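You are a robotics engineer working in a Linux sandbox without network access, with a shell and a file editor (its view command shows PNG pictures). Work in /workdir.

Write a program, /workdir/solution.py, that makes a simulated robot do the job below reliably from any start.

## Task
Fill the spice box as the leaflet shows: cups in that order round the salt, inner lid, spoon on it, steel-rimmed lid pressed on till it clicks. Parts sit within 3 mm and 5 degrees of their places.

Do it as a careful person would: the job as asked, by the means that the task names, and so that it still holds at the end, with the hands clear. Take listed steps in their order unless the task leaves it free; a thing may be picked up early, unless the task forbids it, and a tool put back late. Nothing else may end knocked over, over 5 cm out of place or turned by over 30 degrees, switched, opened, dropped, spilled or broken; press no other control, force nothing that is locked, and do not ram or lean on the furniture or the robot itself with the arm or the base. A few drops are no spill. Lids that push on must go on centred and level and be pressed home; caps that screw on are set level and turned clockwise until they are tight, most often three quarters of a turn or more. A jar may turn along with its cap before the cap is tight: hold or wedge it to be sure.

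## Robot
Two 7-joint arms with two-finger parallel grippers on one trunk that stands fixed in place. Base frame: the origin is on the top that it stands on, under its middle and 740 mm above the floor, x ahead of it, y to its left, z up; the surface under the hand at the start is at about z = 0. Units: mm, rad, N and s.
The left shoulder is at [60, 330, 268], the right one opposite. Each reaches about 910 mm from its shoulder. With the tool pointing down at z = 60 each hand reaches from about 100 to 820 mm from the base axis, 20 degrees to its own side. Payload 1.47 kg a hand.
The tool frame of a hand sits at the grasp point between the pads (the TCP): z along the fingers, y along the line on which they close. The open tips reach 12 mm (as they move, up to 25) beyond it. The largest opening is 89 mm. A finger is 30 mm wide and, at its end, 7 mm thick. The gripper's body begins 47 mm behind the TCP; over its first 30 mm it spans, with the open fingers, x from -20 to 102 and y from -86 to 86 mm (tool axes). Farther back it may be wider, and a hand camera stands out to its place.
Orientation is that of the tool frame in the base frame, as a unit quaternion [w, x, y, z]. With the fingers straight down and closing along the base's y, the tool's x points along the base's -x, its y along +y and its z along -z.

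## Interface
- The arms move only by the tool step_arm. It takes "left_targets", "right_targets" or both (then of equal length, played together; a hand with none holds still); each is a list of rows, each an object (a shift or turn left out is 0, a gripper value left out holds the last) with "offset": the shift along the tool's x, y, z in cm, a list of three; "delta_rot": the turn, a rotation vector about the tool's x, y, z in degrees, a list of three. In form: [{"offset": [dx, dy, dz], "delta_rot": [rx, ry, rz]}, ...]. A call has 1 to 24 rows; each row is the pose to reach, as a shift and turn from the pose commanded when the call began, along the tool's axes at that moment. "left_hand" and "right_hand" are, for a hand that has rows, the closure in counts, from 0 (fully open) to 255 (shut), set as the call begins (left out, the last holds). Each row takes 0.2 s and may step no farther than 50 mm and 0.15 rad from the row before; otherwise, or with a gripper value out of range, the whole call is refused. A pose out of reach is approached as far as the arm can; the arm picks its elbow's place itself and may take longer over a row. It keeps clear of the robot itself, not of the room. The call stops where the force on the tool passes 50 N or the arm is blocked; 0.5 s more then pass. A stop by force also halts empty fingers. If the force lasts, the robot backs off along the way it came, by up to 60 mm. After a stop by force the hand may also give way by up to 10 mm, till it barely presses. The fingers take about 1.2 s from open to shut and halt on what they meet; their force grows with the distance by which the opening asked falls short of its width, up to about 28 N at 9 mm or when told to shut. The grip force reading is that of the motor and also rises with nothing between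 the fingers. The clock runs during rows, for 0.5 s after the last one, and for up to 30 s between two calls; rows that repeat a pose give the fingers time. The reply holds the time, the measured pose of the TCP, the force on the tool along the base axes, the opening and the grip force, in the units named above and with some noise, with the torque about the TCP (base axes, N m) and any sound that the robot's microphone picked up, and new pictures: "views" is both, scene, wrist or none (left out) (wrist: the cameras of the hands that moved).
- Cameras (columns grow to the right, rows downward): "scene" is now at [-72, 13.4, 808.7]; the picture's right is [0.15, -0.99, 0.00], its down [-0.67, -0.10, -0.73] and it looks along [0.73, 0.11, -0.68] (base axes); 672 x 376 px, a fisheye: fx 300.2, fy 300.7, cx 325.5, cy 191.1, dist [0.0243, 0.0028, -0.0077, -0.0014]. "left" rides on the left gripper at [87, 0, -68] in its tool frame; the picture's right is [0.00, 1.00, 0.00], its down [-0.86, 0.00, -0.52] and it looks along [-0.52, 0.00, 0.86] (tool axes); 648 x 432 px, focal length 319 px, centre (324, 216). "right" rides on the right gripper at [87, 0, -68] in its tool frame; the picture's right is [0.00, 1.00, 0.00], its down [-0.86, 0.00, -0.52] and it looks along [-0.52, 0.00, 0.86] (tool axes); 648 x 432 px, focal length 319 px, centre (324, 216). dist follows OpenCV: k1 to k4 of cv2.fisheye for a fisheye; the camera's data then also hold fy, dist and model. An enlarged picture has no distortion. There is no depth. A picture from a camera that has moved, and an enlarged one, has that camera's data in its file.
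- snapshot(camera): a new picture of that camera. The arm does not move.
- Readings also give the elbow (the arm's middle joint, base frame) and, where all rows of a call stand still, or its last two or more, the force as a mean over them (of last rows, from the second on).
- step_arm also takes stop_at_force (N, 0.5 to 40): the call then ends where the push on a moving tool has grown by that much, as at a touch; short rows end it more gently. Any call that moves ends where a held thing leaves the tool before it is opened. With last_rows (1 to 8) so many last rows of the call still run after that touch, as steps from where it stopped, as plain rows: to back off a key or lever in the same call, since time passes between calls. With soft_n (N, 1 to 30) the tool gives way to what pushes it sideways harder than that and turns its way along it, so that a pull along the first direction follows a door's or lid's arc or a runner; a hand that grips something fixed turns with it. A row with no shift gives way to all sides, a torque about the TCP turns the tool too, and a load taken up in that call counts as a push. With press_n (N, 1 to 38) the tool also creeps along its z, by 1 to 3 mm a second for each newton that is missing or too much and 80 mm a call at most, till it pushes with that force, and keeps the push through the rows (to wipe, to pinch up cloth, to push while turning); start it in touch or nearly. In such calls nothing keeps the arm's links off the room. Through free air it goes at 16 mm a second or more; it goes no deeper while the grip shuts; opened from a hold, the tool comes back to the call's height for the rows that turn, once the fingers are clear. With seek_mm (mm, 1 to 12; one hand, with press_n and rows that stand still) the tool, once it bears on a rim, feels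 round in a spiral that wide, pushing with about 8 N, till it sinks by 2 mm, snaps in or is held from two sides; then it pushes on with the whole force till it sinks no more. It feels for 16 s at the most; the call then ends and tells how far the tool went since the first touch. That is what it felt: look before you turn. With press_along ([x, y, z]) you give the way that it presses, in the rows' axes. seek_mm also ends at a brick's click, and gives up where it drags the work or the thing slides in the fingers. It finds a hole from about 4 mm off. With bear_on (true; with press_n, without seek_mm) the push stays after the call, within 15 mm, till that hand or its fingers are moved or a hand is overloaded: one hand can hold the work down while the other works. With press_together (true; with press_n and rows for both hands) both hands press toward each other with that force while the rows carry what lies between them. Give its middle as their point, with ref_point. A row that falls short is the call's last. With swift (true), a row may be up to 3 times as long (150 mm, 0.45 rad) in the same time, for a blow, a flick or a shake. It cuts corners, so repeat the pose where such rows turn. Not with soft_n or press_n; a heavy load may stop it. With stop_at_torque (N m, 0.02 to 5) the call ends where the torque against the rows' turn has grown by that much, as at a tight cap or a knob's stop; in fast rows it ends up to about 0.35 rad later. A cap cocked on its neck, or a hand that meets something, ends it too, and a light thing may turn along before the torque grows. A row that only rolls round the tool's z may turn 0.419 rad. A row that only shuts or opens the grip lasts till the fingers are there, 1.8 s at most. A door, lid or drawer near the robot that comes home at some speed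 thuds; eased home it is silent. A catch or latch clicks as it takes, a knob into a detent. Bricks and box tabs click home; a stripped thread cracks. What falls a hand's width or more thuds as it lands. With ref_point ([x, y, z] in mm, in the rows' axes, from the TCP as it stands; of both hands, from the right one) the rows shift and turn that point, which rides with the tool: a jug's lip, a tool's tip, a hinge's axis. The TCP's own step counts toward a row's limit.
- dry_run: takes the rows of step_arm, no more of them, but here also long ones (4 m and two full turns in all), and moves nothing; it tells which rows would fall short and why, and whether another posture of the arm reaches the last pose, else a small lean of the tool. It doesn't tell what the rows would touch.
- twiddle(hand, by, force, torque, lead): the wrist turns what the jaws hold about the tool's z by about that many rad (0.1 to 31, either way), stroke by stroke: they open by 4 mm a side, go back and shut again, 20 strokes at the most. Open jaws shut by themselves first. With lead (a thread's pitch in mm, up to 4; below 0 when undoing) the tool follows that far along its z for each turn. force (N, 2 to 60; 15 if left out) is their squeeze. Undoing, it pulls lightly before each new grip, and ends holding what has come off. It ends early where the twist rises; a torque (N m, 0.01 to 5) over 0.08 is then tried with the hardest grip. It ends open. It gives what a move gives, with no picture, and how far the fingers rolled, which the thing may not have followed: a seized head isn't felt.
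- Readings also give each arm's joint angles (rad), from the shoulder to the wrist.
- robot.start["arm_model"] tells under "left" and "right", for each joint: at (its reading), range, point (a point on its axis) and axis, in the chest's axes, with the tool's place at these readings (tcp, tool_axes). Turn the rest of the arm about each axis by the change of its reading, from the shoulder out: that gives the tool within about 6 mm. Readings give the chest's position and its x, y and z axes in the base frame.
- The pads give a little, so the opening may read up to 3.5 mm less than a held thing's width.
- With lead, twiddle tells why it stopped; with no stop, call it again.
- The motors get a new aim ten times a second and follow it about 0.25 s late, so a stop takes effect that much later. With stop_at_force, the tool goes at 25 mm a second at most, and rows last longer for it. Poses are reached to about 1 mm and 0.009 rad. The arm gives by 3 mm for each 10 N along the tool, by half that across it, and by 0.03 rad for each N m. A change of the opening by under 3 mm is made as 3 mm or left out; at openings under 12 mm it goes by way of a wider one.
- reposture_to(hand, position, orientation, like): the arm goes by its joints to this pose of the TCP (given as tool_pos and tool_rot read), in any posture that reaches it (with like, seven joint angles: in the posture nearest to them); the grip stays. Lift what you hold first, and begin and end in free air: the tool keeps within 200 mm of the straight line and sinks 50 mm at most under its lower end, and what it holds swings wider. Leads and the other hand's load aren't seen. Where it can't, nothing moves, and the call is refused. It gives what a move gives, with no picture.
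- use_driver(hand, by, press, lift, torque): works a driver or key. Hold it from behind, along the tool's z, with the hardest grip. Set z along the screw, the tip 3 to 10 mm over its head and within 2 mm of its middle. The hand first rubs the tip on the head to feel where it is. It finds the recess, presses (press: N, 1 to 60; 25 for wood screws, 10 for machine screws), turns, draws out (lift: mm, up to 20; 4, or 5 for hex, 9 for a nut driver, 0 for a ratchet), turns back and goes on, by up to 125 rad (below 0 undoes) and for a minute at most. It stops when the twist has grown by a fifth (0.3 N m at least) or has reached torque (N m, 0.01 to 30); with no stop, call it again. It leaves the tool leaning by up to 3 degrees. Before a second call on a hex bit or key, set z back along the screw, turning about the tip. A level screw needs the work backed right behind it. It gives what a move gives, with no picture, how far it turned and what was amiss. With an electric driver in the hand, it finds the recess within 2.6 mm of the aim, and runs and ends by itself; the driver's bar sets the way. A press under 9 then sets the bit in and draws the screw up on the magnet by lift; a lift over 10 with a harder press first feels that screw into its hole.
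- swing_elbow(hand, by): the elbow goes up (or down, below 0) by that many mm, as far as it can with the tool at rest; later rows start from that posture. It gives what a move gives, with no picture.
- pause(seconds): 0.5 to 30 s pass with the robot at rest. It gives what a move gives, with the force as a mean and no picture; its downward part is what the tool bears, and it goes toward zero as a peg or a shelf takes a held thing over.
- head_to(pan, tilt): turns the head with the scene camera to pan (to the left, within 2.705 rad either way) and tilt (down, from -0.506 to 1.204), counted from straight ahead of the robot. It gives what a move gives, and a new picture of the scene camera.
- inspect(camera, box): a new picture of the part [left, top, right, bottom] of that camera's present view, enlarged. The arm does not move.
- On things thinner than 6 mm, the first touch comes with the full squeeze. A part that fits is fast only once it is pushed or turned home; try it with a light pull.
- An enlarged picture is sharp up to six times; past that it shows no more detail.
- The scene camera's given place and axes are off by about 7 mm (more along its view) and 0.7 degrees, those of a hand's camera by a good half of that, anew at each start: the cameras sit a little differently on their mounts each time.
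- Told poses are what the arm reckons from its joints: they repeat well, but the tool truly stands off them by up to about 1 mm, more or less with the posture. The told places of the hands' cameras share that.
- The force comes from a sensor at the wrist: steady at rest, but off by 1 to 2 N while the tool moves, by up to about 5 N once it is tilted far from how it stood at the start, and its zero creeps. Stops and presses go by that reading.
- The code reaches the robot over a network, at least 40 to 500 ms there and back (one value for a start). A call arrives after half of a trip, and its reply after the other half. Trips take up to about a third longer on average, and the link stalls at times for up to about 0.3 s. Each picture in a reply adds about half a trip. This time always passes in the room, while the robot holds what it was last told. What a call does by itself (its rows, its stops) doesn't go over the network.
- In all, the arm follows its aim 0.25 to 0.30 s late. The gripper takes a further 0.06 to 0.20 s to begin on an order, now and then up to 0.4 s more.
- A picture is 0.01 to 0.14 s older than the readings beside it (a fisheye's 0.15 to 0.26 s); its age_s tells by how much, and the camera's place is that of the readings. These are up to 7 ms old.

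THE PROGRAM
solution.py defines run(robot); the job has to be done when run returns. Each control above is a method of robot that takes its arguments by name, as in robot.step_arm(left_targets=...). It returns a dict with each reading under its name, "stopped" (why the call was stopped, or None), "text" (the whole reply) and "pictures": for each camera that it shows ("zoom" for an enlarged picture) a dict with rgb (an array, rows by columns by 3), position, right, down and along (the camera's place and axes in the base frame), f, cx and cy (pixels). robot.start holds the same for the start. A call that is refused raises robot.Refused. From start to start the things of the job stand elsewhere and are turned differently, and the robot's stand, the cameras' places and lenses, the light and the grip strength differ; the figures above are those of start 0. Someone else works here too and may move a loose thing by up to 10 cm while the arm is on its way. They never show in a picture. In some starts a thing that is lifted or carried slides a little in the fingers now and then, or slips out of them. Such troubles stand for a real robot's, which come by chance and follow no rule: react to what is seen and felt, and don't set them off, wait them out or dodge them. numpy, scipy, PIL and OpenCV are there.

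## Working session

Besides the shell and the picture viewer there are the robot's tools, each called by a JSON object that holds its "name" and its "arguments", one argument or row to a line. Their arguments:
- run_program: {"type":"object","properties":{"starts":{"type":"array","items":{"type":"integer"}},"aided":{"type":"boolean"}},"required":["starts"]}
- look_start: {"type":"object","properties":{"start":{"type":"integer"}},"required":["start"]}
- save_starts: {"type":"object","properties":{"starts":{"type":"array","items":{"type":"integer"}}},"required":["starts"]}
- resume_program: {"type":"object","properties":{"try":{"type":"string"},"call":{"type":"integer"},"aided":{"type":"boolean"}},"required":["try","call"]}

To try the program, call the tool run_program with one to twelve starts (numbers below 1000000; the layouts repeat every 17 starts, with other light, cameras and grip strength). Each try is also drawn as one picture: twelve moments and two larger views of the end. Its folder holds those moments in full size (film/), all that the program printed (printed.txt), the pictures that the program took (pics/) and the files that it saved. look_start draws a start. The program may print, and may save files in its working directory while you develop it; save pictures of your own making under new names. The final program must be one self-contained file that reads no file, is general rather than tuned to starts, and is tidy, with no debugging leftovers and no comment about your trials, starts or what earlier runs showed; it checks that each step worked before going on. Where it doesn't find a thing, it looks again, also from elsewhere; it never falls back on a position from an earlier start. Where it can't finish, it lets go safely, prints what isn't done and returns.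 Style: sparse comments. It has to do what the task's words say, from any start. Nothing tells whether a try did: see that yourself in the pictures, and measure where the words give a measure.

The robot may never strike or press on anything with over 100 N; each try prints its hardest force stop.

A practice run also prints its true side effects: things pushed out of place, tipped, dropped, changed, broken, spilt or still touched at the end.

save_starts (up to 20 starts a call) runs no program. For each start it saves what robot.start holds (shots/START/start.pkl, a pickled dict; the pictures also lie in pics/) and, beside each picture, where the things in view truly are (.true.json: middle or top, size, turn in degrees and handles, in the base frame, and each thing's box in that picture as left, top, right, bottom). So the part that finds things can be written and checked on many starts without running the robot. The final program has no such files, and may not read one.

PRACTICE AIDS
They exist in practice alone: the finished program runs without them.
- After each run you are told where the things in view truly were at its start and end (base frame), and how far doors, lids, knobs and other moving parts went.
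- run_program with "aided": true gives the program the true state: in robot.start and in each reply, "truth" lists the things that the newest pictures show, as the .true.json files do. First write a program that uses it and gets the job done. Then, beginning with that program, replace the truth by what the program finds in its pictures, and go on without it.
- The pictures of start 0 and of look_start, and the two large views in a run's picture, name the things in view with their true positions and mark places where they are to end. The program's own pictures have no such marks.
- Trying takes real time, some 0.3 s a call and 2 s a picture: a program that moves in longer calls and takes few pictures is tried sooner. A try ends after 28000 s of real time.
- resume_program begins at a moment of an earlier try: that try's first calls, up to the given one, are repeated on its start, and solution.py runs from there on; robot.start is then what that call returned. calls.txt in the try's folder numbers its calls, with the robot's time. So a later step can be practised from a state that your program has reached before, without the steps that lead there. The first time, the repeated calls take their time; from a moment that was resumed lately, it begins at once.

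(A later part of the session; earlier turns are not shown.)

{"name": "run_program", "arguments": {
  "starts": [1000,1001,1002,1003,1004,1005,1006,1007,1008,1009,1010,1016]
}}

```text
start 1000: the program ran to its end; ended at 452 s after 325 calls; force stops 0; side effects: none; picture: runs/031_start1000/film.png
truly, at the start (base frame, mm): round spice box middle [340.0, -150.0, 37.0], turned -90.0 degrees; turmeric cup middle [151.0, -144.0, 17.0], turned 97.0 degrees; mustard seed cup middle [176.0, 229.0, 17.0], turned 82.0 degrees; chilli powder cup middle [168.0, 135.0, 17.0], turned 101.0 degrees; cumin seed cup middle [500.0, -100.0, 29.0], turned -90.0 degrees; red lentil cup middle [153.0, 42.0, 17.0], turned 28.0 degrees; cardamom cup middle [523.0, -219.0, 29.0], turned 116.0 degrees; coriander seed cup middle [249.0, -348.0, 29.0], turned 167.0 degrees; salt cup middle [275.0, 82.0, 29.0], turned -73.0 degrees; flat inner lid middle [420.0, 95.0, 22.0], turned -90.0 degrees; deep window lid middle [502.0, -440.0, 36.0], turned -166.0 degrees; spice box leaflet middle [650.0, 67.0, 133.0], turned -90.0 degrees; blue work board middle [370.0, -150.0, 10.0], turned -90.0 degrees
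truly, at the end (base frame, mm): round spice box middle [340.0, -150.0, 37.0], turned -90.0 degrees; turmeric cup middle [407.0, -149.0, 33.0], turned 33.0 degrees; mustard seed cup middle [387.0, -102.0, 33.0], turned 43.0 degrees; chilli powder cup middle [341.0, -83.0, 33.0], turned 44.0 degrees; urad dal cup middle [293.0, -102.0, 33.0], turned 176.0 degrees; cumin seed cup middle [273.0, -149.0, 33.0], turned -117.0 degrees; red lentil cup middle [293.0, -198.0, 33.0], turned 11.0 degrees; cardamom cup middle [340.0, -217.0, 33.0], turned 123.0 degrees; coriander seed cup middle [387.0, -198.0, 33.0], turned 133.0 degrees; salt cup middle [340.0, -151.0, 33.0], turned -88.0 degrees; flat inner lid middle [340.0, -150.0, 60.0], turned -120.0 degrees; brass spice spoon middle [288.0, -150.0, 59.0], turned -90.0 degrees; deep window lid middle [340.0, -150.0, 76.0], turned -126.0 degrees

start 1001: the program ran to its end; ended at 647 s after 400 calls; force stops 0; side effects: none; picture: runs/031_start1001/film.png
truly, at the start (base frame, mm): round spice box middle [340.0, 50.0, 37.0], turned -90.0 degrees; turmeric cup middle [173.0, -248.0, 17.0], turned 176.0 degrees; mustard seed cup middle [156.0, 248.0, 17.0], turned -20.0 degrees; chilli powder cup middle [181.0, 3.0, 17.0], turned 169.0 degrees; urad dal cup middle [147.0, -81.0, 17.0], turned -93.0 degrees; cumin seed cup middle [494.0, 132.0, 29.0], turned 119.0 degrees; red lentil cup middle [147.0, 106.0, 17.0], turned -19.0 degrees; cardamom cup middle [559.0, -38.0, 22.0], turned 94.0 degrees; coriander seed cup middle [186.0, -362.0, 23.0], turned -78.0 degrees; salt cup middle [316.0, 450.0, 29.0], turned -69.0 degrees; flat inner lid middle [420.0, 295.0, 22.0], turned -90.0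 degrees; brass spice spoon middle [308.0, -328.0, 26.0], turned -90.0 degrees; deep window lid middle [506.0, -223.0, 36.0], turned 52.0 degrees; spice box leaflet middle [647.0, 247.0, 133.0], turned -89.0 degrees; blue work board middle [370.0, 50.0, 10.0], turned -90.0 degrees
truly, at the end (base frame, mm): round spice box middle [340.0, 50.0, 37.0], turned -90.0 degrees; turmeric cup middle [406.0, 50.0, 33.0], turned -176.0 degrees; mustard seed cup middle [388.0, 98.0, 33.0], turned 8.0 degrees; chilli powder cup middle [340.0, 116.0, 33.0], turned -152.0 degrees; urad dal cup middle [293.0, 97.0, 33.0], turned -71.0 degrees; cumin seed cup middle [273.0, 49.0, 33.0], turned 88.0 degrees; red lentil cup middle [293.0, 2.0, 33.0], turned -2.0 degrees; cardamom cup middle [340.0, -16.0, 33.0], turned -164.0 degrees; coriander seed cup middle [388.0, 3.0, 33.0], turned -61.0 degrees; salt cup middle [341.0, 50.0, 33.0], turned -144.0 degrees; flat inner lid middle [340.0, 51.0, 60.0], turned -130.0 degrees; brass spice spoon middle [289.0, 50.0, 59.0], turned -90.0 degrees; deep window lid middle [340.0, 50.0, 76.0], turned 92.0 degrees

start 1002: the program ran to its end; ended at 577 s after 399 calls; force stops 0; side effects: none; picture: runs/031_start1002/film.png
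truly, at the start (base frame, mm): round spice box middle [340.0, -50.0, 37.0], turned -90.0 degrees; turmeric cup middle [247.0, -411.0, 29.0], turned -100.0 degrees; mustard seed cup middle [162.0, 376.0, 20.0], turned 80.0 degrees; chilli powder cup middle [166.0, -205.0, 17.0], turned 21.0 degrees; urad dal cup middle [223.0, -518.0, 20.0], turned 174.0 degrees; cumin seed cup middle [500.0, 0.0, 29.0], turned -90.0 degrees; red lentil cup middle [299.0, 398.0, 22.0], turned -15.0 degrees; cardamom cup middle [509.0, -134.0, 29.0], turned 93.0 degrees; coriander seed cup middle [213.0, -301.0, 29.0], turned 64.0 degrees; salt cup middle [165.0, 207.0, 17.0], turned -169.0 degrees; flat inner lid middle [420.0, 195.0, 22.0], turned -90.0 degrees; brass spice spoon middle [308.0, -428.0, 26.0], turned -90.0 degrees; deep window lid middle [482.0, -354.0, 36.0], turned 127.0 degrees; blue work board middle [370.0, -50.0, 10.0], turned -90.0 degrees; spice box leaflet middle [645.0, 150.0, 133.0], turned -90.0 degrees
truly, at the end (base frame, mm): round spice box middle [340.0, -50.0, 37.0], turned -90.0 degrees; turmeric cup middle [408.0, -50.0, 33.0], turned -72.0 degrees; mustard seed cup middle [388.0, -2.0, 33.0], turned 154.0 degrees; chilli powder cup middle [339.0, 18.0, 33.0], turned -56.0 degrees; urad dal cup middle [293.0, -2.0, 33.0], turned 79.0 degrees; cumin seed cup middle [273.0, -50.0, 33.0], turned -70.0 degrees; red lentil cup middle [292.0, -98.0, 33.0], turned -131.0 degrees; cardamom cup middle [340.0, -116.0, 33.0], turned 108.0 degrees; coriander seed cup middle [387.0, -97.0, 33.0], turned 134.0 degrees; salt cup middle [340.0, -50.0, 33.0], turned 176.0 degrees; flat inner lid middle [341.0, -50.0, 60.0], turned -130.0 degrees; brass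 spice spoon middle [289.0, -49.0, 59.0], turned -90.0 degrees; deep window lid middle [340.0, -50.0, 76.0], turned 177.0 degrees
Trying again: the inner lid is not where it was

start 1003: the program ran to its end; ended at 690 s after 397 calls; force stops 0; side effects: none; picture: runs/031_start1003/film.png
truly, at the start (base frame, mm): round spice box middle [340.0, -50.0, 37.0], turned -90.0 degrees; turmeric cup middle [215.0, -207.0, 29.0], turned 28.0 degrees; mustard seed cup middle [156.0, -17.0, 17.0], turned -114.0 degrees; chilli powder cup middle [184.0, 297.0, 23.0], turned -128.0 degrees; urad dal cup middle [179.0, -331.0, 17.0], turned 117.0 degrees; cumin seed cup middle [500.0, 0.0, 29.0], turned -90.0 degrees; red lentil cup middle [237.0, 146.0, 29.0], turned 2.0 degrees; cardamom cup middle [495.0, -65.0, 29.0], turned -103.0 degrees; coriander seed cup middle [286.0, -295.0, 29.0], turned 171.0 degrees; salt cup middle [301.0, 358.0, 29.0], turned 158.0 degrees; flat inner lid middle [420.0, 195.0, 22.0], turned -90.0 degrees; brass spice spoon middle [308.0, -428.0, 26.0], turned -90.0 degrees; deep window lid middle [485.0, -332.0, 36.0], turned 22.0 degrees; spice box leaflet middle [646.0, 161.0, 133.0], turned -90.0 degrees; blue work board middle [370.0, -50.0, 10.0], turned -90.0 degrees
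truly, at the end (base frame, mm): round spice box middle [340.0, -50.0, 37.0], turned -90.0 degrees; turmeric cup middle [407.0, -50.0, 33.0], turned 4.0 degrees; mustard seed cup middle [387.0, -2.0, 33.0], turned -140.0 degrees; chilli powder cup middle [340.0, 16.0, 33.0], turned -73.0 degrees; urad dal cup middle [292.0, -2.0, 33.0], turned -93.0 degrees; cumin seed cup middle [273.0, -49.0, 33.0], turned -69.0 degrees; red lentil cup middle [293.0, -97.0, 33.0], turned -20.0 degrees; cardamom cup middle [340.0, -117.0, 33.0], turned -126.0 degrees; coriander seed cup middle [388.0, -97.0, 33.0], turned -153.0 degrees; salt cup middle [341.0, -50.0, 33.0], turned 98.0 degrees; flat inner lid middle [341.0, -50.0, 60.0], turned -130.0 degrees; brass spice spoon middle [291.0, -49.0, 59.0], turned -90.0 degrees; deep window lid middle [340.0, -50.0, 76.0], turned 63.0 degrees

start 1004: the program ran to its end; ended at 583 s after 378 calls; force stops 0; side effects: none; picture: runs/031_start1004/film.png
truly, at the start (base frame, mm): round spice box middle [340.0, -150.0, 37.0], turned -90.0 degrees; turmeric cup middle [217.0, -576.0, 29.0], turned -70.0 degrees; mustard seed cup middle [215.0, 215.0, 29.0], turned 87.0 degrees; chilli powder cup middle [254.0, 79.0, 29.0], turned -96.0 degrees; cumin seed cup middle [484.0, -52.0, 29.0], turned 168.0 degrees; red lentil cup middle [172.0, 15.0, 17.0], turned -103.0 degrees; cardamom cup middle [509.0, -192.0, 29.0], turned 73.0 degrees; coriander seed cup middle [152.0, -238.0, 17.0], turned -83.0 degrees; salt cup middle [233.0, 294.0, 25.0], turned 171.0 degrees; flat inner lid middle [420.0, 95.0, 22.0], turned -90.0 degrees; brass spice spoon middle [308.0, -528.0, 26.0], turned -90.0 degrees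; deep window lid middle [480.0, -381.0, 36.0], turned 90.0 degrees; spice box leaflet middle [645.0, 50.0, 133.0], turned -90.0 degrees; blue work board middle [370.0, -150.0, 10.0], turned -90.0 degrees
truly, at the end (base frame, mm): round spice box middle [340.0, -150.0, 37.0], turned -90.0 degrees; turmeric cup middle [408.0, -150.0, 33.0], turned 20.0 degrees; mustard seed cup middle [388.0, -103.0, 33.0], turned 150.0 degrees; chilli powder cup middle [341.0, -83.0, 33.0], turned -93.0 degrees; urad dal cup middle [293.0, -101.0, 33.0], turned 154.0 degrees; cumin seed cup middle [274.0, -150.0, 33.0], turned 144.0 degrees; red lentil cup middle [292.0, -198.0, 33.0], turned -147.0 degrees; cardamom cup middle [339.0, -217.0, 33.0], turned -3.0 degrees; coriander seed cup middle [387.0, -197.0, 33.0], turned 165.0 degrees; salt cup middle [341.0, -150.0, 33.0], turned 82.0 degrees; flat inner lid middle [340.0, -151.0, 60.0], turned -118.0 degrees; brass spice spoon middle [291.0, -150.0, 59.0], turned -90.0 degrees; deep window lid middle [340.0, -150.0, 76.0], turned 119.0 degrees
Trying again: the mustard seed slipped out of the fingers
Trying again: the red lentil slipped out of the fingers

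start 1005: the program ran to its end; ended at 604 s after 352 calls; force stops 0; side effects: none; picture: runs/031_start1005/film.png
truly, at the start (base frame, mm): round spice box middle [340.0, -50.0, 37.0], turned -90.0 degrees; turmeric cup middle [174.0, -294.0, 17.0], turned 2.0 degrees; mustard seed cup middle [174.0, 172.0, 17.0], turned 60.0 degrees; chilli powder cup middle [181.0, 40.0, 22.0], turned 101.0 degrees; cumin seed cup middle [489.0, 14.0, 29.0], turned 14.0 degrees; red lentil cup middle [272.0, 277.0, 29.0], turned 138.0 degrees; cardamom cup middle [559.0, -146.0, 22.0], turned -172.0 degrees; coriander seed cup middle [185.0, -102.0, 23.0], turned 37.0 degrees; salt cup middle [217.0, 378.0, 29.0], turned -173.0 degrees; flat inner lid middle [420.0, 195.0, 22.0], turned -90.0 degrees; brass spice spoon middle [308.0, -428.0, 26.0], turned -90.0 degrees; deep window lid middle [425.0, -295.0, 36.0], turned -90.0 degrees; blue work board middle [370.0, -50.0, 10.0], turned -90.0 degrees; spice box leaflet middle [645.0, 150.0, 133.0], turned -90.0 degrees
truly, at the end (base frame, mm): round spice box middle [340.0, -50.0, 37.0], turned -90.0 degrees; turmeric cup middle [407.0, -49.0, 33.0], turned 17.0 degrees; mustard seed cup middle [388.0, -2.0, 33.0], turned 153.0 degrees; chilli powder cup middle [340.0, 17.0, 33.0], turned 148.0 degrees; urad dal cup middle [293.0, -2.0, 33.0], turned -81.0 degrees; cumin seed cup middle [273.0, -49.0, 33.0], turned -16.0 degrees; red lentil cup middle [293.0, -97.0, 33.0], turned 15.0 degrees; cardamom cup middle [341.0, -116.0, 33.0], turned -126.0 degrees; coriander seed cup middle [387.0, -98.0, 33.0], turned 1.0 degrees; salt cup middle [340.0, -50.0, 33.0], turned 112.0 degrees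; flat inner lid middle [341.0, -49.0, 60.0], turned -130.0 degrees; brass spice spoon middle [291.0, -50.0, 59.0], turned -90.0 degrees; deep window lid middle [340.0, -50.0, 76.0], turned -60.0 degrees

start 1006: the program ran to its end; ended at 532 s after 375 calls; force stops 0; side effects: none; picture: runs/031_start1006/film.png
truly, at the start (base frame, mm): round spice box middle [340.0, -100.0, 37.0], turned -90.0 degrees; turmeric cup middle [207.0, -265.0, 29.0], turned 123.0 degrees; mustard seed cup middle [254.0, 164.0, 29.0], turned 151.0 degrees; chilli powder cup middle [181.0, 49.0, 22.0], turned -77.0 degrees; urad dal cup middle [209.0, -494.0, 29.0], turned -113.0 degrees; cumin seed cup middle [500.0, -50.0, 29.0], turned -90.0 degrees; red lentil cup middle [256.0, 294.0, 29.0], turned 72.0 degrees; cardamom cup middle [500.0, -150.0, 29.0], turned -90.0 degrees; coriander seed cup middle [159.0, -99.0, 17.0], turned -79.0 degrees; salt cup middle [167.0, 148.0, 17.0], turned 5.0 degrees; flat inner lid middle [432.0, 202.0, 22.0], turned 93.0 degrees; brass spice spoon middle [308.0, -478.0, 26.0], turned -90.0 degrees; deep window lid middle [505.0, -379.0, 36.0], turned -47.0 degrees; spice box leaflet middle [645.0, 100.0, 133.0], turned -90.0 degrees; blue work board middle [370.0, -100.0, 10.0], turned -90.0 degrees
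truly, at the end (base frame, mm): round spice box middle [340.0, -100.0, 37.0], turned -90.0 degrees; turmeric cup middle [406.0, -99.0, 33.0], turned 109.0 degrees; mustard seed cup middle [387.0, -52.0, 33.0], turned 109.0 degrees; chilli powder cup middle [339.0, -33.0, 33.0], turned -20.0 degrees; urad dal cup middle [293.0, -52.0, 33.0], turned 7.0 degrees; cumin seed cup middle [274.0, -99.0, 33.0], turned -72.0 degrees; red lentil cup middle [293.0, -147.0, 33.0], turned -28.0 degrees; cardamom cup middle [340.0, -167.0, 33.0], turned -128.0 degrees; coriander seed cup middle [387.0, -148.0, 33.0], turned -66.0 degrees; salt cup middle [339.0, -100.0, 33.0], turned 5.0 degrees; flat inner lid middle [339.0, -100.0, 60.0], turned 53.0 degrees; brass spice spoon middle [288.0, -99.0, 59.0], turned -90.0 degrees; deep window lid middle [340.0, -100.0, 76.0], turned -7.0 degrees
Trying again: the turmeric is not where it was
Trying again: the red lentil slipped out of the fingers

start 1007: the program ran to its end; ended at 447 s after 336 calls; force stops 0; side effects: none; picture: runs/031_start1007/film.png
truly, at the start (base frame, mm): round spice box middle [340.0, -150.0, 37.0], turned -90.0 degrees; turmeric cup middle [176.0, -184.0, 17.0], turned 45.0 degrees; mustard seed cup middle [146.0, -32.0, 17.0], turned -105.0 degrees; chilli powder cup middle [150.0, 70.0, 17.0], turned 136.0 degrees; urad dal cup middle [205.0, -569.0, 29.0], turned -128.0 degrees; cumin seed cup middle [486.0, -63.0, 29.0], turned -108.0 degrees; red lentil cup middle [244.0, 152.0, 29.0], turned -172.0 degrees; cardamom cup middle [520.0, -244.0, 29.0], turned 52.0 degrees; salt cup middle [294.0, 294.0, 24.0], turned -134.0 degrees; flat inner lid middle [420.0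, 95.0, 22.0], turned -90.0 degrees; brass spice spoon middle [308.0, -528.0, 26.0], turned -90.0 degrees; deep window lid middle [468.0, -434.0, 36.0], turned 102.0 degrees; spice box leaflet middle [645.0, 50.0, 133.0], turned -90.0 degrees; blue work board middle [370.0, -150.0, 10.0], turned -90.0 degrees
truly, at the end (base frame, mm): round spice box middle [340.0, -150.0, 37.0], turned -90.0 degrees; turmeric cup middle [408.0, -150.0, 33.0], turned 37.0 degrees; mustard seed cup middle [388.0, -103.0, 33.0], turned -72.0 degrees; chilli powder cup middle [340.0, -83.0, 33.0], turned 153.0 degrees; urad dal cup middle [293.0, -102.0, 33.0], turned 7.0 degrees; cumin seed cup middle [273.0, -149.0, 33.0], turned -144.0 degrees; red lentil cup middle [293.0, -197.0, 33.0], turned 152.0 degrees; cardamom cup middle [341.0, -218.0, 33.0], turned 63.0 degrees; coriander seed cup middle [387.0, -197.0, 33.0], turned 86.0 degrees; salt cup middle [340.0, -151.0, 33.0], turned 137.0 degrees; flat inner lid middle [340.0, -151.0, 60.0], turned -120.0 degrees; brass spice spoon middle [289.0, -150.0, 59.0], turned -90.0 degrees; deep window lid middle [340.0, -150.0, 76.0], turned 142.0 degrees
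Trying again: the fingers missed the chilli powder

start 1008: the program ran to its end; ended at 678 s after 391 calls; force stops 0; side effects: none; picture: runs/031_start1008/film.png
truly, at the start (base frame, mm): round spice box middle [340.0, -150.0, 37.0], turned -90.0 degrees; mustard seed cup middle [234.0, 64.0, 29.0], turned 79.0 degrees; chilli powder cup middle [172.0, 228.0, 17.0], turned 131.0 degrees; cumin seed cup middle [498.0, -85.0, 29.0], turned 84.0 degrees; red lentil cup middle [160.0, 6.0, 17.0], turned 73.0 degrees; cardamom cup middle [500.0, -200.0, 29.0], turned -90.0 degrees; coriander seed cup middle [207.0, -337.0, 29.0], turned -170.0 degrees; salt cup middle [154.0, 115.0, 17.0], turned -14.0 degrees; flat inner lid middle [420.0, 95.0, 22.0], turned -90.0 degrees; brass spice spoon middle [308.0, -528.0, 26.0], turned -90.0 degrees; deep window lid middle [495.0, -399.0, 36.0], turned -15.0 degrees; spice box leaflet middle [645.0, 50.0, 133.0], turned -90.0 degrees; blue work board middle [370.0, -150.0, 10.0], turned -90.0 degrees
truly, at the end (base frame, mm): round spice box middle [340.0, -150.0, 37.0], turned -90.0 degrees; turmeric cup middle [407.0, -150.0, 33.0], turned 107.0 degrees; mustard seed cup middle [387.0, -103.0, 33.0], turned 85.0 degrees; chilli powder cup middle [341.0, -83.0, 33.0], turned 146.0 degrees; urad dal cup middle [293.0, -101.0, 33.0], turned 62.0 degrees; cumin seed cup middle [272.0, -149.0, 33.0], turned 42.0 degrees; red lentil cup middle [292.0, -197.0, 33.0], turned 77.0 degrees; cardamom cup middle [340.0, -216.0, 33.0], turned -126.0 degrees; coriander seed cup middle [387.0, -198.0, 33.0], turned 179.0 degrees; salt cup middle [340.0, -150.0, 33.0], turned -59.0 degrees;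 flat inner lid middle [339.0, -150.0, 60.0], turned -120.0 degrees; brass spice spoon middle [291.0, -150.0, 59.0], turned -91.0 degrees; deep window lid middle [340.0, -150.0, 76.0], turned 25.0 degrees
Trying again: the turmeric slipped out of the fingers
Trying again: the turmeric slipped out of the fingers
Trying again: the coriander seed is not where it was

start 1009: the program ran to its end; ended at 486 s after 341 calls; force stops 0; side effects: none; picture: runs/031_start1009/film.png
truly, at the start (base frame, mm): round spice box middle [352.0, -67.0, 37.0], turned 178.0 degrees; turmeric cup middle [170.0, -33.0, 17.0], turned -96.0 degrees; mustard seed cup middle [176.0, 137.0, 17.0], turned 31.0 degrees; chilli powder cup middle [147.0, 260.0, 17.0], turned -15.0 degrees; urad dal cup middle [153.0, -204.0, 17.0], turned -93.0 degrees; cumin seed cup middle [500.0, 0.0, 29.0], turned -90.0 degrees; red lentil cup middle [242.0, 78.0, 29.0], turned -3.0 degrees; cardamom cup middle [503.0, -175.0, 29.0], turned -174.0 degrees; coriander seed cup middle [212.0, -304.0, 29.0], turned -173.0 degrees; salt cup middle [318.0, 368.0, 29.0], turned 34.0 degrees; flat inner lid middle [420.0, 195.0, 22.0], turned -90.0 degrees; brass spice spoon middle [308.0, -428.0, 26.0], turned -90.0 degrees; deep window lid middle [486.0, -364.0, 36.0], turned 28.0 degrees; blue work board middle [370.0, -50.0, 10.0], turned -90.0 degrees; spice box leaflet middle [645.0, 150.0, 133.0], turned -90.0 degrees
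truly, at the end (base frame, mm): round spice box middle [352.0, -67.0, 37.0], turned 178.0 degrees; turmeric cup middle [419.0, -69.0, 33.0], turned -128.0 degrees; mustard seed cup middle [401.0, -21.0, 33.0], turned 48.0 degrees; chilli powder cup middle [354.0, 1.0, 33.0], turned 124.0 degrees; urad dal cup middle [307.0, -18.0, 33.0], turned -41.0 degrees; cumin seed cup middle [285.0, -64.0, 33.0], turned -74.0 degrees; red lentil cup middle [304.0, -112.0, 33.0], turned -24.0 degrees; cardamom cup middle [350.0, -133.0, 33.0], turned -164.0 degrees; coriander seed cup middle [398.0, -115.0, 33.0], turned -100.0 degrees; salt cup middle [353.0, -67.0, 33.0], turned -49.0 degrees; flat inner lid middle [352.0, -67.0, 60.0], turned -130.0 degrees; brass spice spoon middle [302.0, -66.0, 59.0], turned -92.0 degrees; deep window lid middle [352.0, -67.0, 76.0], turned 78.0 degrees

start 1010: the program ran to its end; ended at 563 s after 383 calls; force stops 0; side effects: none; picture: runs/031_start1010/film.png
truly, at the start (base frame, mm): round spice box middle [340.0, -150.0, 37.0], turned -90.0 degrees; mustard seed cup middle [151.0, 74.0, 17.0], turned -4.0 degrees; chilli powder cup middle [204.0, 167.0, 29.0], turned -158.0 degrees; urad dal cup middle [250.0, -420.0, 29.0], turned 67.0 degrees; cumin seed cup middle [500.0, -100.0, 29.0], turned -90.0 degrees; red lentil cup middle [180.0, -71.0, 22.0], turned 100.0 degrees; cardamom cup middle [461.0, -313.0, 29.0], turned 102.0 degrees; coriander seed cup middle [245.0, -343.0, 29.0], turned 170.0 degrees; salt cup middle [259.0, 266.0, 29.0], turned 145.0 degrees; flat inner lid middle [420.0, 95.0, 22.0], turned -90.0 degrees; brass spice spoon middle [308.0, -528.0, 26.0], turned -90.0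 degrees; deep window lid middle [446.0, -494.0, 36.0], turned -1.0 degrees; spice box leaflet middle [645.0, 50.0, 133.0], turned -90.0 degrees; blue work board middle [370.0, -150.0, 10.0], turned -90.0 degrees
truly, at the end (base frame, mm): round spice box middle [340.0, -150.0, 37.0], turned -90.0 degrees; turmeric cup middle [406.0, -150.0, 33.0], turned -161.0 degrees; mustard seed cup middle [388.0, -102.0, 33.0], turned -50.0 degrees; chilli powder cup middle [341.0, -83.0, 33.0], turned -162.0 degrees; urad dal cup middle [292.0, -103.0, 33.0], turned 128.0 degrees; cumin seed cup middle [273.0, -150.0, 33.0], turned -73.0 degrees; red lentil cup middle [292.0, -197.0, 33.0], turned -23.0 degrees; cardamom cup middle [340.0, -218.0, 33.0], turned 120.0 degrees; coriander seed cup middle [388.0, -198.0, 33.0], turned 135.0 degrees; salt cup middle [341.0, -150.0, 33.0], turned 100.0 degrees; flat inner lid middle [340.0, -151.0, 60.0], turned -120.0 degrees; brass spice spoon middle [290.0, -149.0, 59.0], turned -90.0 degrees; deep window lid middle [340.0, -150.0, 76.0], turned 48.0 degrees
Trying again: the cumin seed is not where it was

start 1016: the program ran to its end; ended at 590 s after 385 calls; force stops 0; side effects: none; picture: runs/031_start1016/film.png
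truly, at the start (base frame, mm): round spice box middle [340.0, -50.0, 37.0], turned -90.0 degrees; turmeric cup middle [207.0, -241.0, 29.0], turned -62.0 degrees; mustard seed cup middle [180.0, 20.0, 22.0], turned 163.0 degrees; chilli powder cup middle [171.0, 179.0, 17.0], turned -46.0 degrees; urad dal cup middle [170.0, -329.0, 17.0], turned 114.0 degrees; cumin seed cup middle [500.0, 0.0, 29.0], turned -90.0 degrees; red lentil cup middle [277.0, 181.0, 29.0], turned 145.0 degrees; cardamom cup middle [532.0, -157.0, 29.0], turned 159.0 degrees; coriander seed cup middle [168.0, -118.0, 17.0], turned -171.0 degrees; salt cup middle [221.0, 372.0, 29.0], turned 87.0 degrees; flat inner lid middle [420.0, 195.0, 22.0], turned -90.0 degrees; brass spice spoon middle [308.0, -428.0, 26.0], turned -90.0 degrees; deep window lid middle [495.0, -348.0, 36.0], turned 174.0 degrees; spice box leaflet middle [645.0, 150.0, 133.0], turned -90.0 degrees; blue work board middle [370.0, -50.0, 10.0], turned -90.0 degrees
truly, at the end (base frame, mm): round spice box middle [340.0, -50.0, 37.0], turned -90.0 degrees; turmeric cup middle [406.0, -50.0, 33.0], turned -91.0 degrees; mustard seed cup middle [388.0, -3.0, 33.0], turned 158.0 degrees; chilli powder cup middle [341.0, 16.0, 33.0], turned 93.0 degrees; urad dal cup middle [293.0, -3.0, 33.0], turned -95.0 degrees; cumin seed cup middle [273.0, -50.0, 33.0], turned 179.0 degrees; red lentil cup middle [292.0, -97.0, 33.0], turned 121.0 degrees; cardamom cup middle [341.0, -118.0, 33.0], turned 173.0 degrees; coriander seed cup middle [387.0, -97.0, 33.0], turned 163.0 degrees; salt cup middle [340.0, -50.0, 33.0], turned 10.0 degrees; flat inner lid middle [341.0, -51.0, 60.0], turned -129.0 degrees; brass spice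 spoon middle [291.0, -50.0, 59.0], turned -90.0 degrees; deep window lid middle [340.0, -50.0, 76.0], turned -134.0 degrees
Trying again: the salt slipped out of the fingers
Trying again: the fingers missed the cumin seed
```

View /workdir/runs/031_start1009/film.png

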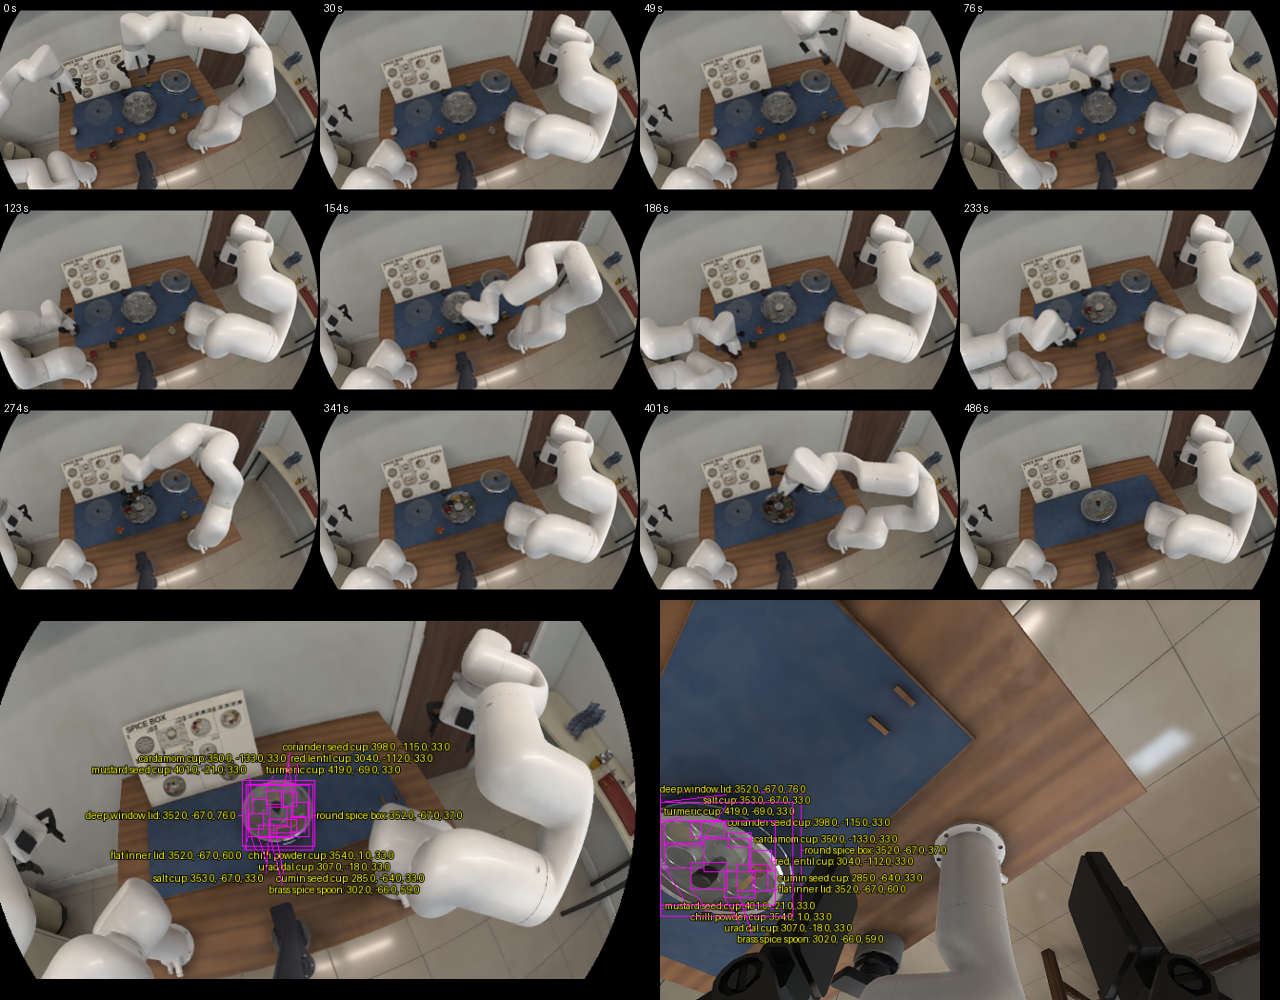

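```bash
cd /workdir; ls runs/031_start1009/film; grep -H "" runs/031*/printed.txt; tail -12 runs/031_start1009/calls.txt | cut -c1-200; cmp solution.py runs/031_start1009/solution.py && echo same
```

```text
00_0s.png
01_30s.png
02_49s.png
03_76s.png
04_123s.png
05_154s.png
06_186s.png
07_233s.png
08_274s.png
09_341s.png
10_401s.png
11_486s.png
runs/031_start1002/printed.txt:Trying again: the inner lid is not where it was
runs/031_start1004/printed.txt:Trying again: the mustard seed slipped out of the fingers
runs/031_start1004/printed.txt:Trying again: the red lentil slipped out of the fingers
runs/031_start1006/printed.txt:Trying again: the turmeric is not where it was
runs/031_start1006/printed.txt:Trying again: the red lentil slipped out of the fingers
runs/031_start1007/printed.txt:Trying again: the fingers missed the chilli powder
runs/031_start1008/printed.txt:Trying again: the turmeric slipped out of the fingers
runs/031_start1008/printed.txt:Trying again: the turmeric slipped out of the fingers
runs/031_start1008/printed.txt:Trying again: the coriander seed is not where it was
runs/031_start1010/printed.txt:Trying again: the cumin seed is not where it was
runs/031_start1016/printed.txt:Trying again: the salt slipped out of the fingers
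runs/031_start1016/printed.txt:Trying again: the fingers missed the cumin seed
330 469.6 s step_arm
331 472.7 s step_arm
332 472.9 s snapshot
333 474.2 s step_arm
334 475.1 s step_arm
335 477.1 s step_arm
336 479.4 s step_arm
337 481.1 s step_arm
338 482.0 s step_arm
339 483.4 s step_arm
340 483.6 s snapshot
341 485.9 s reposture_to
same
```

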